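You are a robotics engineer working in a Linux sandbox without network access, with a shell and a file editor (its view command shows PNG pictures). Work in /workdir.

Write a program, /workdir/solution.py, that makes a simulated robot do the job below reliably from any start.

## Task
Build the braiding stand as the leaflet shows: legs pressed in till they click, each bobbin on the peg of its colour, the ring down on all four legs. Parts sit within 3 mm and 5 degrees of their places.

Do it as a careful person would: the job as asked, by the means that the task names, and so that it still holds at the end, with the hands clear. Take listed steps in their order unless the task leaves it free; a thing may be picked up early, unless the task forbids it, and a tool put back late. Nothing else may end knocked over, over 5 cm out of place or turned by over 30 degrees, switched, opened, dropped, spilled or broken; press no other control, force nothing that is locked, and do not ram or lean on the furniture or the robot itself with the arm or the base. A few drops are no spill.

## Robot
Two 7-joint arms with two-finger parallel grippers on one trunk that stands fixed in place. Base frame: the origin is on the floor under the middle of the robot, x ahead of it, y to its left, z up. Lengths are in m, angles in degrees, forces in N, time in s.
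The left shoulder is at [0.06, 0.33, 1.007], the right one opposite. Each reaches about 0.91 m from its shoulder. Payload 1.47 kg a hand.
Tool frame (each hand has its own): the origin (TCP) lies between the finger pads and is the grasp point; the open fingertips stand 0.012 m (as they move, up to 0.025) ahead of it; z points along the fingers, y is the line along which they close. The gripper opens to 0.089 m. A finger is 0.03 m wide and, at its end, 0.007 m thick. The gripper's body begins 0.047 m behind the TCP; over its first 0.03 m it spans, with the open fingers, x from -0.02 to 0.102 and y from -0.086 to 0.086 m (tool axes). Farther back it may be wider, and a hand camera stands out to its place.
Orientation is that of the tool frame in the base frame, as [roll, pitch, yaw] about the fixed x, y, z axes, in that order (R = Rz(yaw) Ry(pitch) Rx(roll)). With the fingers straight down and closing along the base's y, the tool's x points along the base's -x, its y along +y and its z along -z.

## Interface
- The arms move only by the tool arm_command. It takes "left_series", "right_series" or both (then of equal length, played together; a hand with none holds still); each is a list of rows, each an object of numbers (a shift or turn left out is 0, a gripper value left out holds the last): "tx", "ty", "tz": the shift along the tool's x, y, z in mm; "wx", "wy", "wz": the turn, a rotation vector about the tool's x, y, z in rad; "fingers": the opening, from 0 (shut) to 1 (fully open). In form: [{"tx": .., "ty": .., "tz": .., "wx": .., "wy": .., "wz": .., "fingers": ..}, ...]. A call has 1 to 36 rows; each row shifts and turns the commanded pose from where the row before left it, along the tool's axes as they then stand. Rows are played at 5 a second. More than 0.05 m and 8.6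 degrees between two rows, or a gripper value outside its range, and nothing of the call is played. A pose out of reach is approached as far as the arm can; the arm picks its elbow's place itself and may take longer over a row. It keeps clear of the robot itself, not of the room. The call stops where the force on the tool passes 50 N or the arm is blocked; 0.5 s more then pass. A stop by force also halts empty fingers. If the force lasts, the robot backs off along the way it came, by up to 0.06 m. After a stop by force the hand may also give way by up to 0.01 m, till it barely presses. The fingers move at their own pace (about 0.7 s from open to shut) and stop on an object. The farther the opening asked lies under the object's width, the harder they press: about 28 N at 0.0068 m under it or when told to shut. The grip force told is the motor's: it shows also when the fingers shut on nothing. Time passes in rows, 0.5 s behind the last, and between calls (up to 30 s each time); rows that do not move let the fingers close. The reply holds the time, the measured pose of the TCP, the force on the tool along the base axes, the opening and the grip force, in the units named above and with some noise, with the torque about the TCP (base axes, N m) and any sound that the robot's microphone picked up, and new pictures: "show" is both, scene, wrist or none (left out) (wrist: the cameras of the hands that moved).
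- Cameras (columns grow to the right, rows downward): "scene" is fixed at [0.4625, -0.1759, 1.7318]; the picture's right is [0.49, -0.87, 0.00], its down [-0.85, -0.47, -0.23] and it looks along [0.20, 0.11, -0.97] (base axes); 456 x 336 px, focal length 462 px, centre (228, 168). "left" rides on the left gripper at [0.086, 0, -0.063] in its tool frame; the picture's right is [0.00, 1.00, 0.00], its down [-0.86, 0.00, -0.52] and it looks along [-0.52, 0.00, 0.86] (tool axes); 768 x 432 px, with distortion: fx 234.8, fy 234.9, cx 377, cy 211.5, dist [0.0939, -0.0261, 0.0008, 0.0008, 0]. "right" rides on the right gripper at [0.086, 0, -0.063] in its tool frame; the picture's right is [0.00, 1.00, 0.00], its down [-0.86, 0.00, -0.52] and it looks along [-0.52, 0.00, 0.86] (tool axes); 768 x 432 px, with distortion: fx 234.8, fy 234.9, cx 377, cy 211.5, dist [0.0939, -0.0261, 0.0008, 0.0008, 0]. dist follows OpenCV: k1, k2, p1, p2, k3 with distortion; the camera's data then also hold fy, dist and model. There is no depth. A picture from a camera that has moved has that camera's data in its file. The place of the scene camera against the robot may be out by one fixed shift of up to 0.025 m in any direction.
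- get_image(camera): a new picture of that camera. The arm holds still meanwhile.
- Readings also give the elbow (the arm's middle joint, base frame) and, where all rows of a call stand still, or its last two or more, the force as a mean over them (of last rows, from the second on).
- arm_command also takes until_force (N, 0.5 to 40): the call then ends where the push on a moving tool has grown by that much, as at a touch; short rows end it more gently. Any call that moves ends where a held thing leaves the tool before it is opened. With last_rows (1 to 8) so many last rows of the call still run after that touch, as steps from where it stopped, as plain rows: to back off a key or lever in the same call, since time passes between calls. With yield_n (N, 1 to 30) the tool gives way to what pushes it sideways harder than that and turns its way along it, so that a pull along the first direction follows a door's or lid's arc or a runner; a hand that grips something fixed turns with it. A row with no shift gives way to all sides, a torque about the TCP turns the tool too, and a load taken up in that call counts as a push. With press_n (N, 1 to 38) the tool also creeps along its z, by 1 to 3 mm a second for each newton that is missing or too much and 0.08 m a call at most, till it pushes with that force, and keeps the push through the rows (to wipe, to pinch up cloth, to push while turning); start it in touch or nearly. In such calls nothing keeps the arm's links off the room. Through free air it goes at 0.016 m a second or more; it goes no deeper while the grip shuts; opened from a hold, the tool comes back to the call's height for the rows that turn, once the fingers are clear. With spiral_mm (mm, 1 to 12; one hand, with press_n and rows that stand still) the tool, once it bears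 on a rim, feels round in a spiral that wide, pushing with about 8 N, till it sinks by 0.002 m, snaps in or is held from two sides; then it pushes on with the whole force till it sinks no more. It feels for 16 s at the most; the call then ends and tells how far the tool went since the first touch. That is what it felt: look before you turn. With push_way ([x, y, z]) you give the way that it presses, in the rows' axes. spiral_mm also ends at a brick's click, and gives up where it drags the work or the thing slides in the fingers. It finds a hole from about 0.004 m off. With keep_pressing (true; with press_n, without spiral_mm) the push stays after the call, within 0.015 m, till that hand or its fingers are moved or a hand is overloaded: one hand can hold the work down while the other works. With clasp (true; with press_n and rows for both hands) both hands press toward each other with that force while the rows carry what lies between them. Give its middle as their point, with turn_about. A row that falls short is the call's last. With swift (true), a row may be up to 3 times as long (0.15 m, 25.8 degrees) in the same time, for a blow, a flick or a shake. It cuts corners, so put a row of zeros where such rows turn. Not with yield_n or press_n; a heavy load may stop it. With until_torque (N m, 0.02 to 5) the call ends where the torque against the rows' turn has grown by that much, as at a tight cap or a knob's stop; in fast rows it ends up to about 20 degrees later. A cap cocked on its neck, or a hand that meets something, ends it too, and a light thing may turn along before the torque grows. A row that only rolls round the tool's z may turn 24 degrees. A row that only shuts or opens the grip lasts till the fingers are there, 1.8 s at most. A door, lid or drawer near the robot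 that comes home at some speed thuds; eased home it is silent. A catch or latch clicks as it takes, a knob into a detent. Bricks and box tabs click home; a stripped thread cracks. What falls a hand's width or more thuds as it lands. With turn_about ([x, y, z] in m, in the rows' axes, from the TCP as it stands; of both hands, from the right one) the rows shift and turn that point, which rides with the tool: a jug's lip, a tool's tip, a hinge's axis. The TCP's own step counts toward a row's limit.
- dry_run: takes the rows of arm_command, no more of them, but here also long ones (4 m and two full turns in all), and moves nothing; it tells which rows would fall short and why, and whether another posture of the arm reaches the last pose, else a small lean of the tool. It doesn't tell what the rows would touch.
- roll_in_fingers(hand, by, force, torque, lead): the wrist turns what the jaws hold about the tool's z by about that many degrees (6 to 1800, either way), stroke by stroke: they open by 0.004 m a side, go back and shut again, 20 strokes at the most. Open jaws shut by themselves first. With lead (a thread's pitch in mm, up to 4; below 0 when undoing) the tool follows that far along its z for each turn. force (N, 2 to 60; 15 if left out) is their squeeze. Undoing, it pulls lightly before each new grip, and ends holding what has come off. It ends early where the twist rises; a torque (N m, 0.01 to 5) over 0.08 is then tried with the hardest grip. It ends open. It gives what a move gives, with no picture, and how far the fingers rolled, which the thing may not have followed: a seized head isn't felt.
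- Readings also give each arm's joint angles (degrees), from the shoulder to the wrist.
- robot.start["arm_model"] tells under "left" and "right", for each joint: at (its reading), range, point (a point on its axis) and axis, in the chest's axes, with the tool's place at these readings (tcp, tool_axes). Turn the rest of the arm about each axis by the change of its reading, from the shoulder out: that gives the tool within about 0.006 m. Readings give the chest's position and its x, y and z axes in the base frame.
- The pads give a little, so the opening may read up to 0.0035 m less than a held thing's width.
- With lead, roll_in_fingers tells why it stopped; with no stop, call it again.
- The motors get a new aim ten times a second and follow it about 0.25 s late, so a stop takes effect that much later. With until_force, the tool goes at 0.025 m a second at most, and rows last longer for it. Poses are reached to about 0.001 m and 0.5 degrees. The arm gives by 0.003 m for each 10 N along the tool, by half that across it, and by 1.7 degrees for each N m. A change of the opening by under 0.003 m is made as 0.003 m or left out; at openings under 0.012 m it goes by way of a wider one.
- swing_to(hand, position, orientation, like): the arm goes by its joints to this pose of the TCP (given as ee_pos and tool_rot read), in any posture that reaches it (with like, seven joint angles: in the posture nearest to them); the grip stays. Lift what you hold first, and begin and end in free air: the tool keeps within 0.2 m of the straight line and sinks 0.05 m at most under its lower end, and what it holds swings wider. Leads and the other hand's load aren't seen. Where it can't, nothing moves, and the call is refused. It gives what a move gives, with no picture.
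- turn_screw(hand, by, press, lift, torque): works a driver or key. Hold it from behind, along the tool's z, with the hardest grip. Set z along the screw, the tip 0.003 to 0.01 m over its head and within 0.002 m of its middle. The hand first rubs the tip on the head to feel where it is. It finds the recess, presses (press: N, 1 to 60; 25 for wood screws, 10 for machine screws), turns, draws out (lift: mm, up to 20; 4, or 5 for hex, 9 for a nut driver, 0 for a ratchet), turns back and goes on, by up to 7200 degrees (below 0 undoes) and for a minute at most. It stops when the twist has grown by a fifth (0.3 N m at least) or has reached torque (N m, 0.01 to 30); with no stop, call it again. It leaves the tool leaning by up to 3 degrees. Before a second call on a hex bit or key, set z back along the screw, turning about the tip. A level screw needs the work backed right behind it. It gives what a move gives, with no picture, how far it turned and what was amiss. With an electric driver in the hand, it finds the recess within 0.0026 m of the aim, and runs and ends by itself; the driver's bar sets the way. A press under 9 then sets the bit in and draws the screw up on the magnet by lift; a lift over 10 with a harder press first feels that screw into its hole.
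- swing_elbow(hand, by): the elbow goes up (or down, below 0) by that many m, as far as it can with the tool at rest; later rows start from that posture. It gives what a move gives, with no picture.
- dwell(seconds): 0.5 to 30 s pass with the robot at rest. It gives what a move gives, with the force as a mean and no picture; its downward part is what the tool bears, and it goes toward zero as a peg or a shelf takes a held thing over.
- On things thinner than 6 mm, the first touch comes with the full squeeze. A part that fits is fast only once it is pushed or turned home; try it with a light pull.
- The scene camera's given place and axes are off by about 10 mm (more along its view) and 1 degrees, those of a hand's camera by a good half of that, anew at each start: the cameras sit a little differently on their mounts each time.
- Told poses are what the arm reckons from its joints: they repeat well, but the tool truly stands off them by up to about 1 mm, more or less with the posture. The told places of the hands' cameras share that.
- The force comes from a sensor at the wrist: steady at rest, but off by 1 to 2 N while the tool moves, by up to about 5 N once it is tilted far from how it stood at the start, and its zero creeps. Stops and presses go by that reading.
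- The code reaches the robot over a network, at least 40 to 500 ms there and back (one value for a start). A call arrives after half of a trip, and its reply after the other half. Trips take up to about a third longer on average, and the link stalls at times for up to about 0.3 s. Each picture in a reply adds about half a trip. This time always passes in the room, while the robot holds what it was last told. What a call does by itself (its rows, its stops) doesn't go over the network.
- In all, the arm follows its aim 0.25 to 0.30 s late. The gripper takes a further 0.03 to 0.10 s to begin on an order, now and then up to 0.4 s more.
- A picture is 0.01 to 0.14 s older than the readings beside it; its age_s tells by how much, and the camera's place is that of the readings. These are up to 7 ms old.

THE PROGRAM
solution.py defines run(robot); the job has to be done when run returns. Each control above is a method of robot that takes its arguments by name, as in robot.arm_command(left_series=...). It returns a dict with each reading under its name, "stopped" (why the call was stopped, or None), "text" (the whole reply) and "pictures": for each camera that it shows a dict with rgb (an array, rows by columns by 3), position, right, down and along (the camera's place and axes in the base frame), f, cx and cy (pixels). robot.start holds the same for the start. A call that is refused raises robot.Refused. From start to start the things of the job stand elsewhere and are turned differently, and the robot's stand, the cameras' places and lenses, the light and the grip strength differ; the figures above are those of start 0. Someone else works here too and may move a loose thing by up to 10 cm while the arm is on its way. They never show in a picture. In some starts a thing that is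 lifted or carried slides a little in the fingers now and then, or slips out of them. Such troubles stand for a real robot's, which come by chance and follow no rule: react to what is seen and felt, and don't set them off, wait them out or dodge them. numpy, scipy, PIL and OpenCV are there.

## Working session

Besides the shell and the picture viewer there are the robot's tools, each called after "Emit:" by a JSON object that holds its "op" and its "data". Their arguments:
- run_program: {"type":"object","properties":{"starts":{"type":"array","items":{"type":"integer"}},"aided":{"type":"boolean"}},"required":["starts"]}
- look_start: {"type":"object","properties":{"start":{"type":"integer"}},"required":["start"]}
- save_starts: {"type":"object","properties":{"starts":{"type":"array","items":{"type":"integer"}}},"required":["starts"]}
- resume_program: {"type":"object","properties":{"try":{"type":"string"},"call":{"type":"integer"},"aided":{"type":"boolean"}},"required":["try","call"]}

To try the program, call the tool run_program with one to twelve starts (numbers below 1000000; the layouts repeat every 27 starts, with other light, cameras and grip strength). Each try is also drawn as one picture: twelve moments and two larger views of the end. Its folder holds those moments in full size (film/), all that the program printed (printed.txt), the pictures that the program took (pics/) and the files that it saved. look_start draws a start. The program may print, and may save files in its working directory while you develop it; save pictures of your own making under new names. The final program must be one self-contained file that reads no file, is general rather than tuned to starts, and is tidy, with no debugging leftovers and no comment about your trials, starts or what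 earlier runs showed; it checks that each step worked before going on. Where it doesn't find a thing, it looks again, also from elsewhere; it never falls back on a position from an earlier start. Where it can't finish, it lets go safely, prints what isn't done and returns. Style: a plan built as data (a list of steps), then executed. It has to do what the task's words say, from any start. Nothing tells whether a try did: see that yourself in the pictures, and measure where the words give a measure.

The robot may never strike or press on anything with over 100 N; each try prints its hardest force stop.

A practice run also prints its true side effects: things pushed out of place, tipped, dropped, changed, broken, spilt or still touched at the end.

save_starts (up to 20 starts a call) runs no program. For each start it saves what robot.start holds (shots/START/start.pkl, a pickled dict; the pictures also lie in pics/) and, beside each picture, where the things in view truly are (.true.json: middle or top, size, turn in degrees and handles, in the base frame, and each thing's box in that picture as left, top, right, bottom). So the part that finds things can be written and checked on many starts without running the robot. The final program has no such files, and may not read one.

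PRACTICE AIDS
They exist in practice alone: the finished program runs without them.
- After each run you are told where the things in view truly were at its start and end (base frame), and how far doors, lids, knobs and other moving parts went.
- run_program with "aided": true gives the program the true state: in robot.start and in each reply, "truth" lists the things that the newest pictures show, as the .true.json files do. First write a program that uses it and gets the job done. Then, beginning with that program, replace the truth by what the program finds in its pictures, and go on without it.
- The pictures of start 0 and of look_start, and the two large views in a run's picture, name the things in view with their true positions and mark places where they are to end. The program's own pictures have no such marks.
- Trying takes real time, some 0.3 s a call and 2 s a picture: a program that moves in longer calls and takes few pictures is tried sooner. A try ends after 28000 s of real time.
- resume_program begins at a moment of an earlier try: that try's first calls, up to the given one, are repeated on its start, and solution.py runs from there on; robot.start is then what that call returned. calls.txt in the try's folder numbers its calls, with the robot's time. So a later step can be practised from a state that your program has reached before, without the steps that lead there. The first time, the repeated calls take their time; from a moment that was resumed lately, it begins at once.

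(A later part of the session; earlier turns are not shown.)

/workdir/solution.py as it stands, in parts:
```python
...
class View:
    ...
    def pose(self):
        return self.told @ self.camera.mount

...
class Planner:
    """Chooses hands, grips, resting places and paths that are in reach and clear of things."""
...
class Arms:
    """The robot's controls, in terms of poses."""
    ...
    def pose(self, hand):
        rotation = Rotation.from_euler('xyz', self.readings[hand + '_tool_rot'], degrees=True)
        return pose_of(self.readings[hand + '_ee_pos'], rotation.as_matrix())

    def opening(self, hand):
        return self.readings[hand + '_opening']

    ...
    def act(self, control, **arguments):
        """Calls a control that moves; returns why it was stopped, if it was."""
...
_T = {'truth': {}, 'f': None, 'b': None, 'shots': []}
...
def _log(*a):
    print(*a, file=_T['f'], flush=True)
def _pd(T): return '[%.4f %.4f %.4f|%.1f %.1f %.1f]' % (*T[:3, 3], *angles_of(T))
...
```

```bash
cd /workdir/dev; cat mk.sh; cat > inject.py <<'E'

# ===== DEV: dropped parts, to practise the recovery =====
_rows = Arms.rows
_low = Planner.low_path
def _low_path(self, *a):
    path = _low(self, *a)
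    if 'rng' not in _T: _T['rng'] = np.random.default_rng(int(_T['b'].robot.start['pictures']['scene']['rgb'].sum())); _T['drops'] = 0
    kind = self.room.held.kind
    if len(path) > 10 and _T['drops'] < 3 and _T['rng'].random() < {'leg': 0.25, 'bobbin': 0.25, 'ring': 0.6}[kind]:
        _T['drop'] = path[int(_T['rng'].integers(2, min(len(path), 33)))]; _T['drops'] += 1
    return path
Planner.low_path = _low_path
_follow = Arms.follow
def _dropping(self, hand, poses, opening=None, **options):
    hit = [k for k, p in enumerate(poses) if p is _T.get('drop')]
    if not hit: return _follow(self, hand, poses, opening, **options)
    rows = self.rows(hand, poses[:hit[0] + 1]); rows[-3 if len(rows) > 2 else 0]['fingers'] = self.opening(hand) / self.WIDEST + 0.1
    _log('   INJECTED DROP', _T['b'].room.held.name, _pd(poses[hit[0]]))
    self.act(self.robot.arm_command, **{hand + '_series': rows}); self.act(self.robot.arm_command, **{hand + '_series': [{'fingers': 0}]})
    self.aims[hand] = self.pose(hand); _T['drop'] = None
    return 'dropped'
Arms.follow = _dropping
E
./mk.sh; cat inject.py >> ../solution.py
```

```text
#!/bin/sh
cd /workdir; cat src/[a-z]_*.py > dev/sol.py
if [ "$1" = final ]; then cp dev/sol.py solution.py; else cat dev/sol.py dev/trace.py > solution.py; fi
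python3 -c "import solution" && wc -l dev/sol.py
1860 dev/sol.py
```

Emit:
{"op": "run_program", "data": {"starts": [14,18,19,20,23,24,25,26], "aided": true}}

```text
start 14: the program ran to its end; ended at 374 s after 181 calls; force stops 0; side effects: none; picture: runs/025_start14/film.png
truly, at the start (base frame, m): braiding stand base middle [0.677, -0.109, 0.763], turned -84.0 degrees; braiding bobbin middle [0.688, 0.089, 0.771], turned 12.0 degrees; braiding bobbin middle [0.508, -0.017, 0.76], turned -43.0 degrees; braiding bobbin middle [0.777, 0.073, 0.771], turned -15.0 degrees; braiding bobbin middle [0.63, 0.088, 0.771], turned -38.0 degrees; braiding ring middle [0.633, -0.356, 0.776], turned -100.0 degrees; stand leg middle [0.571, 0.156, 0.813], turned -88.0 degrees; stand leg middle [0.628, 0.157, 0.813], turned -88.0 degrees; stand leg middle [0.686, 0.159, 0.813], turned -88.0 degrees; stand leg middle [0.744, 0.161, 0.813], turned -88.0 degrees; leg board middle [0.659, 0.122, 0.755], turned -88.0 degrees; ring rest middle [0.633, -0.356, 0.753], turned -100.0 degrees; spool pack middle [0.572, 0.425, 0.759], turned -95.0 degrees
truly, at the end (base frame, m): braiding stand base middle [0.677, -0.109, 0.763], turned -83.0 degrees; braiding bobbin middle [0.688, 0.09, 0.771], turned 11.0 degrees; braiding bobbin middle [0.508, -0.017, 0.76], turned -43.0 degrees; braiding bobbin middle [0.775, 0.073, 0.771], turned -15.0 degrees; braiding bobbin middle [0.629, 0.088, 0.771], turned -38.0 degrees; braiding ring middle [0.633, -0.356, 0.776], turned -100.0 degrees; stand leg middle [0.533, 0.026, 0.751], turned 45.0 degrees; stand leg middle [0.72, -0.143, 0.807], turned -120.0 degrees; stand leg middle [0.712, -0.066, 0.807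], turned -104.0 degrees; stand leg middle [0.643, -0.152, 0.807], turned -110.0 degrees; spool pack middle [0.572, 0.425, 0.759], turned -95.0 degrees; ring rest middle [0.633, -0.356, 0.753], turned -100.0 degrees; spool pack middle [0.572, 0.519, 0.759], turned -86.0 degrees; spool pack middle [0.66, 0.425, 0.759], turned -84.0 degrees; calculator middle [0.3, -0.58, 0.81], turned 174.0 degrees; mat middle [0.66, 0.472, 0.742], turned -90.0 degrees
press in the leg by the green peg: the leg has slipped out of the fingers.
press in the leg by the red peg: there is no way to bring the leg to its place.
press in the leg by the red peg: there is no way to bring the leg to its place.
press in the leg by the red peg: there is no way to bring the leg to its place.
press in the leg by the red peg: there is no way to bring the leg to its place.
press in the leg by the red peg: there is no way to bring the leg to its place.
press in the leg by the red peg: there is no way to bring the leg to its place.
press in the leg by the red peg: there is no way to bring the leg to its place.
press in the leg by the red peg: there is no way to bring the leg to its place.
press in the leg by the red peg: there is no way to bring the leg to its place.
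press in the leg by the red peg: there is no way to bring the leg to its place.
Not done: press in the leg by the red peg; put the green bobbin on its peg; put the blue bobbin on its peg; put the yellow bobbin on its peg; put the red bobbin on its peg; check the legs and the bobbins; put the ring down on the legs; check the whole stand; take the hands away.

start 18: the program ran to its end; ended at 430 s after 218 calls; force stops 0; side effects: none; picture: runs/025_start18/film.png
truly, at the start (base frame, m): braiding stand base middle [0.67, -0.15, 0.763], turned -89.0 degrees; braiding bobbin middle [0.689, 0.036, 0.771], turned 10.0 degrees; braiding bobbin middle [0.524, -0.159, 0.76], turned -170.0 degrees; braiding bobbin middle [0.747, 0.036, 0.771], turned 60.0 degrees; braiding bobbin middle [0.631, 0.036, 0.771], turned -40.0 degrees; braiding ring middle [0.621, -0.42, 0.776], turned -70.0 degrees; stand leg middle [0.573, 0.106, 0.813], turned -90.0 degrees; stand leg middle [0.631, 0.106, 0.813], turned -90.0 degrees; stand leg middle [0.689, 0.106, 0.813], turned -90.0 degrees; stand leg middle [0.747, 0.106, 0.813], turned -90.0 degrees; leg board middle [0.66, 0.07, 0.755], turned -90.0 degrees; spool pack middle [0.572, 0.375, 0.759], turned -95.0 degrees; spool pack middle [0.66, 0.375, 0.759], turned -84.0 degrees; ring rest middle [0.621, -0.42, 0.753], turned -70.0 degrees; spool pack middle [0.572, 0.469, 0.759], turned -86.0 degrees; mat middle [0.66, 0.422, 0.742], turned -90.0 degrees
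truly, at the end (base frame, m): braiding stand base middle [0.671, -0.155, 0.763], turned -89.0 degrees; braiding bobbin middle [0.689, 0.036, 0.771], turned 10.0 degrees; braiding bobbin middle [0.524, -0.159, 0.76], turned -170.0 degrees; braiding bobbin middle [0.747, 0.036, 0.771], turned 60.0 degrees; braiding bobbin middle [0.632, 0.036, 0.771], turned -30.0 degrees; braiding ring middle [0.621, -0.42, 0.776], turned -70.0 degrees; stand leg middle [0.607, -0.045, 0.751], turned -89.0 degrees; stand leg middle [0.711, -0.193, 0.807], turned -102.0 degrees; stand leg middle [0.63, -0.022, 0.751], turned -88.0 degrees; stand leg middle [0.71, -0.115, 0.807], turned -117.0 degrees; spool pack middle [0.572, 0.375, 0.759], turned -95.0 degrees; spool pack middle [0.572, 0.469, 0.759], turned -86.0 degrees; ring rest middle [0.621, -0.42, 0.753], turned -70.0 degrees; spool pack middle [0.66, 0.375, 0.759], turned -84.0 degrees; spool pack middle [0.66, 0.469, 0.759], turned -92.0 degrees; mat middle [0.66, 0.422, 0.742], turned -90.0 degrees
press in the leg by the green peg: the hand was stopped on its way.
press in the leg by the green peg: the leg has slipped out of the fingers.
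press in the leg by the blue peg: the leg has slipped out of the fingers.
press in the leg by the yellow peg: there is no way to bring the leg to its place.
press in the leg by the yellow peg: there is no way to bring the leg to its place.
press in the leg by the yellow peg: there is no way to bring the leg to its place.
press in the leg by the yellow peg: there is no way to bring the leg to its place.
press in the leg by the yellow peg: the fingers have missed the leg.
press in the leg by the yellow peg: there is no way to bring the leg to its place.
press in the leg by the yellow peg: there is no way to bring the leg to its place.
press in the leg by the yellow peg: there is no way to bring the leg to its place.
press in the leg by the yellow peg: there is no way to bring the leg to its place.
press in the leg by the yellow peg: there is no way to bring the leg to its place.
Not done: press in the leg by the yellow peg; press in the leg by the red peg; put the green bobbin on its peg; put the blue bobbin on its peg; put the yellow bobbin on its peg; put the red bobbin on its peg; check the legs and the bobbins; put the ring down on the legs; check the whole stand; take the hands away.

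start 19: the program ran to its end; ended at 291 s after 176 calls; force stops 0; side effects: none; picture: runs/025_start19/film.png
truly, at the start (base frame, m): braiding stand base middle [0.718, -0.056, 0.763], turned -92.0 degrees; braiding bobbin middle [0.739, 0.136, 0.771], turned 10.0 degrees; braiding bobbin middle [0.747, 0.3, 0.76], turned 40.0 degrees; braiding bobbin middle [0.797, 0.136, 0.771], turned 60.0 degrees; braiding bobbin middle [0.681, 0.136, 0.771], turned -40.0 degrees; braiding ring middle [0.696, -0.284, 0.776], turned -86.0 degrees; stand leg middle [0.623, 0.206, 0.813], turned -90.0 degrees; stand leg middle [0.681, 0.206, 0.813], turned -90.0 degrees; stand leg middle [0.739, 0.206, 0.813], turned -90.0 degrees; stand leg middle [0.797, 0.206, 0.813], turned -90.0 degrees; spool pack middle [0.622, 0.475, 0.759], turned -95.0 degrees; leg board middle [0.71, 0.17, 0.755], turned -90.0 degrees; spool pack middle [0.71, 0.475, 0.759], turned -84.0 degrees; spool pack middle [0.622, 0.569, 0.759], turned -86.0 degrees; mat middle [0.71, 0.522, 0.742], turned -90.0 degrees
truly, at the end (base frame, m): braiding stand base middle [0.718, -0.056, 0.763], turned -92.0 degrees; braiding bobbin middle [0.739, 0.136, 0.771], turned 10.0 degrees; braiding bobbin middle [0.747, 0.3, 0.76], turned 40.0 degrees; braiding bobbin middle [0.797, 0.136, 0.771], turned 60.0 degrees; braiding bobbin middle [0.682, 0.137, 0.771], turned -38.0 degrees; braiding ring middle [0.696, -0.284, 0.776], turned -86.0 degrees; stand leg middle [0.681, 0.064, 0.751], turned 93.0 degrees; stand leg middle [0.789, -0.093, 0.775], turned -140.0 degrees; stand leg middle [0.893, 0.099, 0.751], turned 12.0 degrees; stand leg middle [0.755, -0.096, 0.807],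 turned -114.0 degrees; calculator middle [0.35, -0.53, 0.81], turned 174.0 degrees; spool pack middle [0.622, 0.475, 0.759], turned -95.0 degrees; rubber stamp middle [0.38, -0.65, 0.839], turned -172.0 degrees; ring rest middle [0.696, -0.284, 0.753], turned -86.0 degrees; spool pack middle [0.622, 0.569, 0.759], turned -86.0 degrees; spool pack middle [0.71, 0.475, 0.759], turned -84.0 degrees
press in the leg by the green peg: the leg has slipped out of the fingers.
press in the leg by the green peg: the leg has slipped out of the fingers.
press in the leg by the green peg: the leg has slipped out of the fingers.
press in the leg by the blue peg: there is no way to bring the leg to its place.
press in the leg by the blue peg: there is no way to bring the leg to its place.
press in the leg by the blue peg: there is no way to bring the leg to its place.
press in the leg by the blue peg: there is no way to bring the leg to its place.
press in the leg by the blue peg: there is no way to bring the leg to its place.
press in the leg by the blue peg: there is no way to bring the leg to its place.
press in the leg by the blue peg: there is no way to bring the leg to its place.
press in the leg by the blue peg: there is no way to bring the leg to its place.
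press in the leg by the blue peg: there is no way to bring the leg to its place.
press in the leg by the blue peg: there is no way to bring the leg to its place.
Not done: press in the leg by the blue peg; press in the leg by the yellow peg; press in the leg by the red peg; put the green bobbin on its peg; put the blue bobbin on its peg; put the yellow bobbin on its peg; put the red bobbin on its peg; check the legs and the bobbins; put the ring down on the legs; check the whole stand; take the hands away.

start 20: the program ran to its end; ended at 716 s after 360 calls; force stops 0; side effects: none; picture: runs/025_start20/film.png
truly, at the start (base frame, m): braiding stand base middle [0.688, -0.099, 0.763], turned -91.0 degrees; braiding bobbin middle [0.689, 0.086, 0.771], turned 10.0 degrees; braiding bobbin middle [0.784, 0.228, 0.76], turned -178.0 degrees; braiding bobbin middle [0.743, 0.108, 0.771], turned -172.0 degrees; braiding bobbin middle [0.631, 0.086, 0.771], turned -40.0 degrees; braiding ring middle [0.633, -0.362, 0.776], turned -102.0 degrees; stand leg middle [0.573, 0.156, 0.813], turned -90.0 degrees; stand leg middle [0.631, 0.156, 0.813], turned -90.0 degrees; stand leg middle [0.689, 0.156, 0.813], turned -90.0 degrees; stand leg middle [0.747, 0.156, 0.813], turned -90.0 degrees; leg board middle [0.66, 0.12, 0.755], turned -90.0 degrees; spool pack middle [0.572, 0.425, 0.759], turned -95.0 degrees
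truly, at the end (base frame, m): braiding stand base middle [0.689, -0.105, 0.763], turned -92.0 degrees; braiding bobbin middle [0.618, -0.028, 0.784], turned 16.0 degrees; braiding bobbin middle [0.613, -0.177, 0.784], turned 163.0 degrees; braiding bobbin middle [0.761, -0.181, 0.784], turned -172.0 degrees; braiding bobbin middle [0.766, -0.033, 0.784], turned -79.0 degrees; braiding ring middle [0.689, -0.105, 0.858], turned -92.0 degrees; stand leg middle [0.727, -0.145, 0.807], turned -74.0 degrees; stand leg middle [0.729, -0.067, 0.807], turned -41.0 degrees; stand leg middle [0.649, -0.143, 0.807], turned -122.0 degrees; stand leg middle [0.651, -0.065, 0.807], turned -118.0 degrees; spool pack middle [0.572, 0.425, 0.759], turned -95.0 degrees; ring rest middle [0.633, -0.362, 0.753], turned -102.0 degrees; spool pack middle [0.572, 0.519, 0.759], turned -86.0 degrees; spool pack middle [0.66, 0.425, 0.759], turned -84.0 degrees; calculator middle [0.3, -0.58, 0.81], turned 174.0 degrees; mat middle [0.66, 0.472, 0.742], turned -90.0 degrees
press in the leg by the green peg: the leg has slipped out of the fingers.
press in the leg by the green peg: the leg is not where it was.
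press in the leg by the blue peg: the hand was stopped on its way.
press in the leg by the blue peg: the leg has slipped out of the fingers.
The stand is built.

start 23: the program ran to its end; ended at 1166 s after 469 calls; force stops 0; side effects: bs yellow on the floor; picture: runs/025_start23/film.png
truly, at the start (base frame, m): braiding stand base middle [0.66, -0.1, 0.763], turned -90.0 degrees; braiding bobbin middle [0.689, 0.086, 0.771], turned 10.0 degrees; braiding bobbin middle [0.514, 0.179, 0.76], turned -172.0 degrees; braiding bobbin middle [0.746, 0.033, 0.765], turned 80.0 degrees; braiding bobbin middle [0.631, 0.086, 0.771], turned -40.0 degrees; braiding ring middle [0.64, -0.345, 0.776], turned -93.0 degrees; stand leg middle [0.573, 0.156, 0.813], turned -90.0 degrees; stand leg middle [0.631, 0.156, 0.813], turned -90.0 degrees; stand leg middle [0.689, 0.156, 0.813], turned -90.0 degrees; stand leg middle [0.747, 0.156, 0.813], turned -90.0 degrees; spool pack middle [0.572, 0.425, 0.759], turned -95.0 degrees; leg board middle [0.66, 0.12, 0.755], turned -90.0 degrees
truly, at the end (base frame, m): braiding stand base middle [0.66, -0.1, 0.763], turned -90.0 degrees; braiding bobbin middle [0.689, 0.086, 0.771], turned 10.0 degrees; braiding bobbin middle [0.25, 0.079, 0.018], turned 128.0 degrees; braiding bobbin middle [0.734, -0.174, 0.784], turned -169.0 degrees; braiding bobbin middle [0.735, -0.026, 0.784], turned -74.0 degrees; braiding ring middle [0.64, -0.345, 0.776], turned -93.0 degrees; stand leg middle [0.699, -0.061, 0.807], turned -101.0 degrees; stand leg middle [0.621, -0.139, 0.807], turned -112.0 degrees; stand leg middle [0.621, -0.061, 0.807], turned -111.0 degrees; stand leg middle [0.699, -0.139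, 0.807], turned -123.0 degrees; spool pack middle [0.572, 0.425, 0.759], turned -95.0 degrees; spool pack middle [0.572, 0.519, 0.759], turned -86.0 degrees; ring rest middle [0.64, -0.345, 0.753], turned -93.0 degrees; spool pack middle [0.66, 0.425, 0.759], turned -84.0 degrees; calculator middle [0.3, -0.58, 0.81], turned 174.0 degrees; mat middle [0.66, 0.472, 0.742], turned -90.0 degrees
put the yellow bobbin on its peg: the yellow bobbin has slipped out of the fingers.
put the yellow bobbin on its peg: there is no way to bring the yellow bobbin to its place.
put the yellow bobbin on its peg: there is no way to bring the yellow bobbin to its place.
put the yellow bobbin on its peg: the yellow bobbin is not to be found.
put the yellow bobbin on its peg: there is no way to bring the yellow bobbin to its place.
put the yellow bobbin on its peg: there is no way to bring the yellow bobbin to its place.
put the yellow bobbin on its peg: the yellow bobbin is not to be found.
put the yellow bobbin on its peg: there is no way to bring the yellow bobbin to its place.
put the yellow bobbin on its peg: there is no way to bring the yellow bobbin to its place.
put the yellow bobbin on its peg: there is no way to bring the yellow bobbin to its place.
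Not done: put the yellow bobbin on its peg; put the red bobbin on its peg; check the legs and the bobbins; put the ring down on the legs; check the whole stand; take the hands away.

start 24: the program ran to its end; ended at 921 s after 424 calls; force stops 0; side effects: none; picture: runs/025_start24/film.png
truly, at the start (base frame, m): braiding stand base middle [0.655, -0.205, 0.763], turned -100.0 degrees; braiding bobbin middle [0.689, -0.014, 0.771], turned 10.0 degrees; braiding bobbin middle [0.579, 0.154, 0.76], turned -97.0 degrees; braiding bobbin middle [0.747, -0.014, 0.771], turned 60.0 degrees; braiding bobbin middle [0.631, -0.014, 0.771], turned -40.0 degrees; braiding ring middle [0.637, -0.459, 0.776], turned -92.0 degrees; stand leg middle [0.573, 0.056, 0.813], turned -90.0 degrees; stand leg middle [0.631, 0.056, 0.813], turned -90.0 degrees; stand leg middle [0.689, 0.056, 0.813], turned -90.0 degrees; stand leg middle [0.747, 0.056, 0.813], turned -90.0 degrees; spool pack middle [0.572, 0.325, 0.759], turned -95.0 degrees; leg board middle [0.66, 0.02, 0.755], turned -90.0 degrees; spool pack middle [0.66, 0.325, 0.759], turned -84.0 degrees; spool pack middle [0.572, 0.419, 0.759], turned -86.0 degrees; mat middle [0.66, 0.372, 0.742], turned -90.0 degrees; spool pack middle [0.66, 0.419, 0.759], turned -92.0 degrees
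truly, at the end (base frame, m): braiding stand base middle [0.655, -0.205, 0.763], turned -100.0 degrees; braiding bobbin middle [0.595, -0.12, 0.784], turned 3.0 degrees; braiding bobbin middle [0.569, -0.265, 0.784], turned -125.0 degrees; braiding bobbin middle [0.715, -0.291, 0.784], turned 87.0 degrees; braiding bobbin middle [0.741, -0.146, 0.784], turned 96.0 degrees; braiding ring middle [0.655, -0.205, 0.858], turned -100.0 degrees; stand leg middle [0.687, -0.251, 0.807], turned -123.0 degrees; stand leg middle [0.61, -0.237, 0.807], turned -110.0 degrees; stand leg middle [0.7, -0.174, 0.807], turned -65.0 degrees; stand leg middle [0.624, -0.16, 0.807], turned -144.0 degrees; spool pack middle [0.572, 0.325, 0.759], turned -95.0 degrees; spool pack middle [0.572, 0.419, 0.759], turned -86.0 degrees; spool pack middle [0.66, 0.325, 0.759], turned -84.0 degrees; spool pack middle [0.66, 0.419, 0.759], turned -92.0 degrees; ring rest middle [0.637, -0.459, 0.753], turned -92.0 degrees; mat middle [0.66, 0.372, 0.742], turned -90.0 degrees
press in the leg by the yellow peg: the hand was stopped on its way.
press in the leg by the yellow peg: the leg has slipped out of the fingers.
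put the blue bobbin on its peg: the blue bobbin has slipped out of the fingers.
put the blue bobbin on its peg: the blue bobbin has slipped out of the fingers.
put the yellow bobbin on its peg: the yellow bobbin has slipped out of the fingers.
put the yellow bobbin on its peg: the yellow bobbin is not where it was.
put the red bobbin on its peg: the red bobbin has slipped out of the fingers.
The stand is built.

start 25: the program ran to its end; ended at 483 s after 216 calls; force stops 0; side effects: none; picture: runs/025_start25/film.png
truly, at the start (base frame, m): braiding stand base middle [0.696, -0.05, 0.763], turned -80.0 degrees; braiding bobbin middle [0.689, 0.136, 0.771], turned 10.0 degrees; braiding bobbin middle [0.525, -0.025, 0.76], turned -92.0 degrees; braiding bobbin middle [0.747, 0.136, 0.771], turned 60.0 degrees; braiding bobbin middle [0.631, 0.136, 0.771], turned -40.0 degrees; braiding ring middle [0.646, -0.308, 0.776], turned -96.0 degrees; stand leg middle [0.573, 0.206, 0.813], turned -90.0 degrees; stand leg middle [0.631, 0.206, 0.813], turned -90.0 degrees; stand leg middle [0.689, 0.206, 0.813], turned -90.0 degrees; stand leg middle [0.747, 0.206, 0.813], turned -90.0 degrees; leg board middle [0.66, 0.17, 0.755], turned -90.0 degrees; spool pack middle [0.572, 0.475, 0.759], turned -95.0 degrees; spool pack middle [0.66, 0.475, 0.759], turned -84.0 degrees
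truly, at the end (base frame, m): braiding stand base middle [0.695, -0.052, 0.763], turned -79.0 degrees; braiding bobbin middle [0.688, 0.135, 0.771], turned 3.0 degrees; braiding bobbin middle [0.525, -0.025, 0.76], turned -92.0 degrees; braiding bobbin middle [0.747, 0.135, 0.771], turned 66.0 degrees; braiding bobbin middle [0.631, 0.136, 0.771], turned -40.0 degrees; braiding ring middle [0.646, -0.308, 0.776], turned -96.0 degrees; stand leg middle [0.741, -0.083, 0.807], turned -112.0 degrees; stand leg middle [0.726, -0.006, 0.807], turned -133.0 degrees; stand leg middle [0.664, -0.097, 0.807], turned -112.0 degrees; stand leg middle [0.705, -0.042, 0.775], turned -102.0 degrees; spool pack middle [0.572, 0.475, 0.759], turned -95.0 degrees; calculator middle [0.3, -0.53, 0.81], turned 174.0 degrees; ring rest middle [0.646, -0.308, 0.753], turned -96.0 degrees; spool pack middle [0.66, 0.475, 0.759], turned -84.0 degrees; spool pack middle [0.572, 0.569, 0.759], turned -86.0 degrees; leg board middle [0.66, 0.17, 0.755], turned -90.0 degrees
press in the leg by the blue peg: the leg has slipped out of the fingers.
press in the leg by the red peg: the hand was stopped on its way.
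press in the leg by the red peg: the leg is not where it was.
press in the leg by the red peg: the leg has slipped out of the fingers.
press in the leg by the red peg: there is no way to bring the leg to its place.
press in the leg by the red peg: there is no way to bring the leg to its place.
press in the leg by the red peg: there is no way to bring the leg to its place.
press in the leg by the red peg: there is no way to bring the leg to its place.
press in the leg by the red peg: there is no way to bring the leg to its place.
press in the leg by the red peg: there is no way to bring the leg to its place.
press in the leg by the red peg: there is no way to bring the leg to its place.
Not done: press in the leg by the red peg; put the green bobbin on its peg; put the blue bobbin on its peg; put the yellow bobbin on its peg; put the red bobbin on its peg; check the legs and the bobbins; put the ring down on the legs; check the whole stand; take the hands away.

start 26: the program ran to its end; ended at 846 s after 418 calls; force stops 0; side effects: none; picture: runs/025_start26/film.png
truly, at the start (base frame, m): braiding stand base middle [0.663, -0.09, 0.763], turned -94.0 degrees; braiding bobbin middle [0.689, 0.086, 0.771], turned 10.0 degrees; braiding bobbin middle [0.52, -0.143, 0.76], turned 88.0 degrees; braiding bobbin middle [0.747, 0.086, 0.771], turned 60.0 degrees; braiding bobbin middle [0.631, 0.086, 0.771], turned -40.0 degrees; braiding ring middle [0.671, -0.314, 0.776], turned -96.0 degrees; stand leg middle [0.573, 0.156, 0.813], turned -90.0 degrees; stand leg middle [0.631, 0.156, 0.813], turned -90.0 degrees; stand leg middle [0.689, 0.156, 0.813], turned -90.0 degrees; stand leg middle [0.747, 0.156, 0.813], turned -90.0 degrees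; ring rest middle [0.671, -0.314, 0.753], turned -96.0 degrees; spool pack middle [0.572, 0.425, 0.759], turned -95.0 degrees; leg board middle [0.66, 0.12, 0.755], turned -90.0 degrees; spool pack middle [0.66, 0.425, 0.759], turned -84.0 degrees; spool pack middle [0.572, 0.519, 0.759], turned -86.0 degrees
truly, at the end (base frame, m): braiding stand base middle [0.663, -0.09, 0.763], turned -94.0 degrees; braiding bobbin middle [0.595, -0.01, 0.784], turned -11.0 degrees; braiding bobbin middle [0.584, -0.158, 0.784], turned 94.0 degrees; braiding bobbin middle [0.731, -0.169, 0.784], turned 90.0 degrees; braiding bobbin middle [0.743, -0.022, 0.784], turned -66.0 degrees; braiding ring middle [0.663, -0.09, 0.858], turned -94.0 degrees; stand leg middle [0.621, -0.126, 0.807], turned -139.0 degrees; stand leg middle [0.699, -0.132, 0.807], turned -126.0 degrees; stand leg middle [0.705, -0.054, 0.807], turned -109.0 degrees; stand leg middle [0.627, -0.048, 0.807], turned 60.0 degrees; spool pack middle [0.572, 0.425, 0.759], turned -95.0 degrees; spool pack middle [0.572, 0.519, 0.759], turned -86.0 degrees; spool pack middle [0.66, 0.425, 0.759], turned -84.0 degrees; ring rest middle [0.671, -0.314, 0.753], turned -96.0 degrees; calculator middle [0.3, -0.58, 0.81], turned 174.0 degrees; mat middle [0.66, 0.472, 0.742], turned -90.0 degrees
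press in the leg by the blue peg: the hand was stopped on its way.
press in the leg by the blue peg: things are not quite as they seemed.
press in the leg by the blue peg: the leg is not where it was.
press in the leg by the yellow peg: the leg lies otherwise than it seemed to.
press in the leg by the yellow peg: the leg lies otherwise than it seemed to.
press in the leg by the yellow peg: the leg lies otherwise than it seemed to.
press in the leg by the yellow peg: the leg lies otherwise than it seemed to.
press in the leg by the yellow peg: the fingers were stopped on the way to the leg.
press in the leg by the red peg: the leg has slipped out of the fingers.
press in the leg by the red peg: there is no way to bring the leg to its place.
press in the leg by the red peg: there is no way to bring the leg to its place.
press in the leg by the red peg: there is no way to bring the leg to its place.
press in the leg by the red peg: the leg lies otherwise than it seemed to.
press in the leg by the red peg: the leg lies otherwise than it seemed to.
press in the leg by the red peg: the leg has slipped out of the fingers.
The stand is built.
```

```bash
cd /workdir; ls; ls dev; wc -l src/*.py; cat dev/mk.sh dev/tr.sh dev/sum.sh; cat dev/inject.py
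```

```text
dev
pics
runs
shots
solution.py
src
start0
v
b1.py
b2.py
b3.py
cal.pkl
cam0.py
ce.py
data.py
e1.py
e2.py
e3.py
e4.py
e5.py
e6.py
e7.py
e8.py
e9.py
ed.py
g1.py
g2.py
g3.py
h1.py
h10.py
h11.py
h12.py
h13.py
h14.py
h15.py
h16.py
h17.py
h2.py
h3.py
h4.py
h5.py
h6.py
h7.py
h8.py
h9.py
hd.py
inject.py
kin.py
lib0.py
lp.py
m1.py
mem.py
mk.sh
mont.py
mv.py
p1.py
poses.pkl
rooms.pkl
rs.py
sol.py
sum.sh
t1.py
t2.py
t3.py
t4.py
t5.py
t6.py
tr.sh
trace.py
xlib.py
z1.py
  339 src/a_shapes.py
  350 src/b_vision.py
  246 src/c_room.py
  301 src/d_plan.py
  114 src/e_arms.py
  510 src/f_build.py
 1860 total
#!/bin/sh
cd /workdir; cat src/[a-z]_*.py > dev/sol.py
if [ "$1" = final ]; then cp dev/sol.py solution.py; else cat dev/sol.py dev/trace.py > solution.py; fi
python3 -c "import solution" && wc -l dev/sol.py
#!/bin/sh
# condensed trace: tr.sh run [from-pattern]
sed -e 's/{.until_force.: \([0-9]*\)}/u\1/' -e 's/ arm_c / /' -e 's/ row [0-9]* ([a-z]* hand): the force on the tool changed.*commanded pose now[a-z ]*/ STOP/' -e 's/ row [0-9]* ([a-z]* hand): the force on the tool changed[a-z ;]*/ STOP/' -e 's/  */ /g' -e 's/\[ /[/g' -e 's/ J $//' -e 's/0\.\([0-9][0-9][0-9][0-9]\)/.\1/g' /workdir/runs/$1/trace.txt
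#!/bin/sh
# summary of traces: sum.sh 022
for r in /workdir/runs/$1_*; do echo "$(basename $r): $(grep -c 'press_n' $r/trace.txt) bear, $(grep -c 'spiral_mm' $r/trace.txt) spiral, $(grep -c PRESS $r/trace.txt) press, $(grep -c 'RELAY' $r/trace.txt) relay, $(grep -c 'LOST [a-z]' $r/trace.txt) lost, $(grep '^real' $r/trace.txt | cut -c1-9)"; grep -E "Error" $r/trace.txt; done

# ===== DEV: dropped parts, to practise the recovery =====
_rows = Arms.rows
_low = Planner.low_path
def _low_path(self, *a):
    path = _low(self, *a)
    if 'rng' not in _T: _T['rng'] = np.random.default_rng(int(_T['b'].robot.start['pictures']['scene']['rgb'].sum())); _T['drops'] = 0
    kind = self.room.held.kind
    if len(path) > 10 and _T['drops'] < 3 and _T['rng'].random() < {'leg': 0.25, 'bobbin': 0.25, 'ring': 0.6}[kind]:
        _T['drop'] = path[int(_T['rng'].integers(2, min(len(path), 33)))]; _T['drops'] += 1
    return path
Planner.low_path = _low_path
_follow = Arms.follow
def _dropping(self, hand, poses, opening=None, **options):
    hit = [k for k, p in enumerate(poses) if p is _T.get('drop')]
    if not hit: return _follow(self, hand, poses, opening, **options)
    rows = self.rows(hand, poses[:hit[0] + 1]); rows[-3 if len(rows) > 2 else 0]['fingers'] = self.opening(hand) / self.WIDEST + 0.1
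    _log('   INJECTED DROP', _T['b'].room.held.name, _pd(poses[hit[0]]))
    self.act(self.robot.arm_command, **{hand + '_series': rows}); self.act(self.robot.arm_command, **{hand + '_series': [{'fingers': 0}]})
    self.aims[hand] = self.pose(hand); _T['drop'] = None
    return 'dropped'
Arms.follow = _dropping
```

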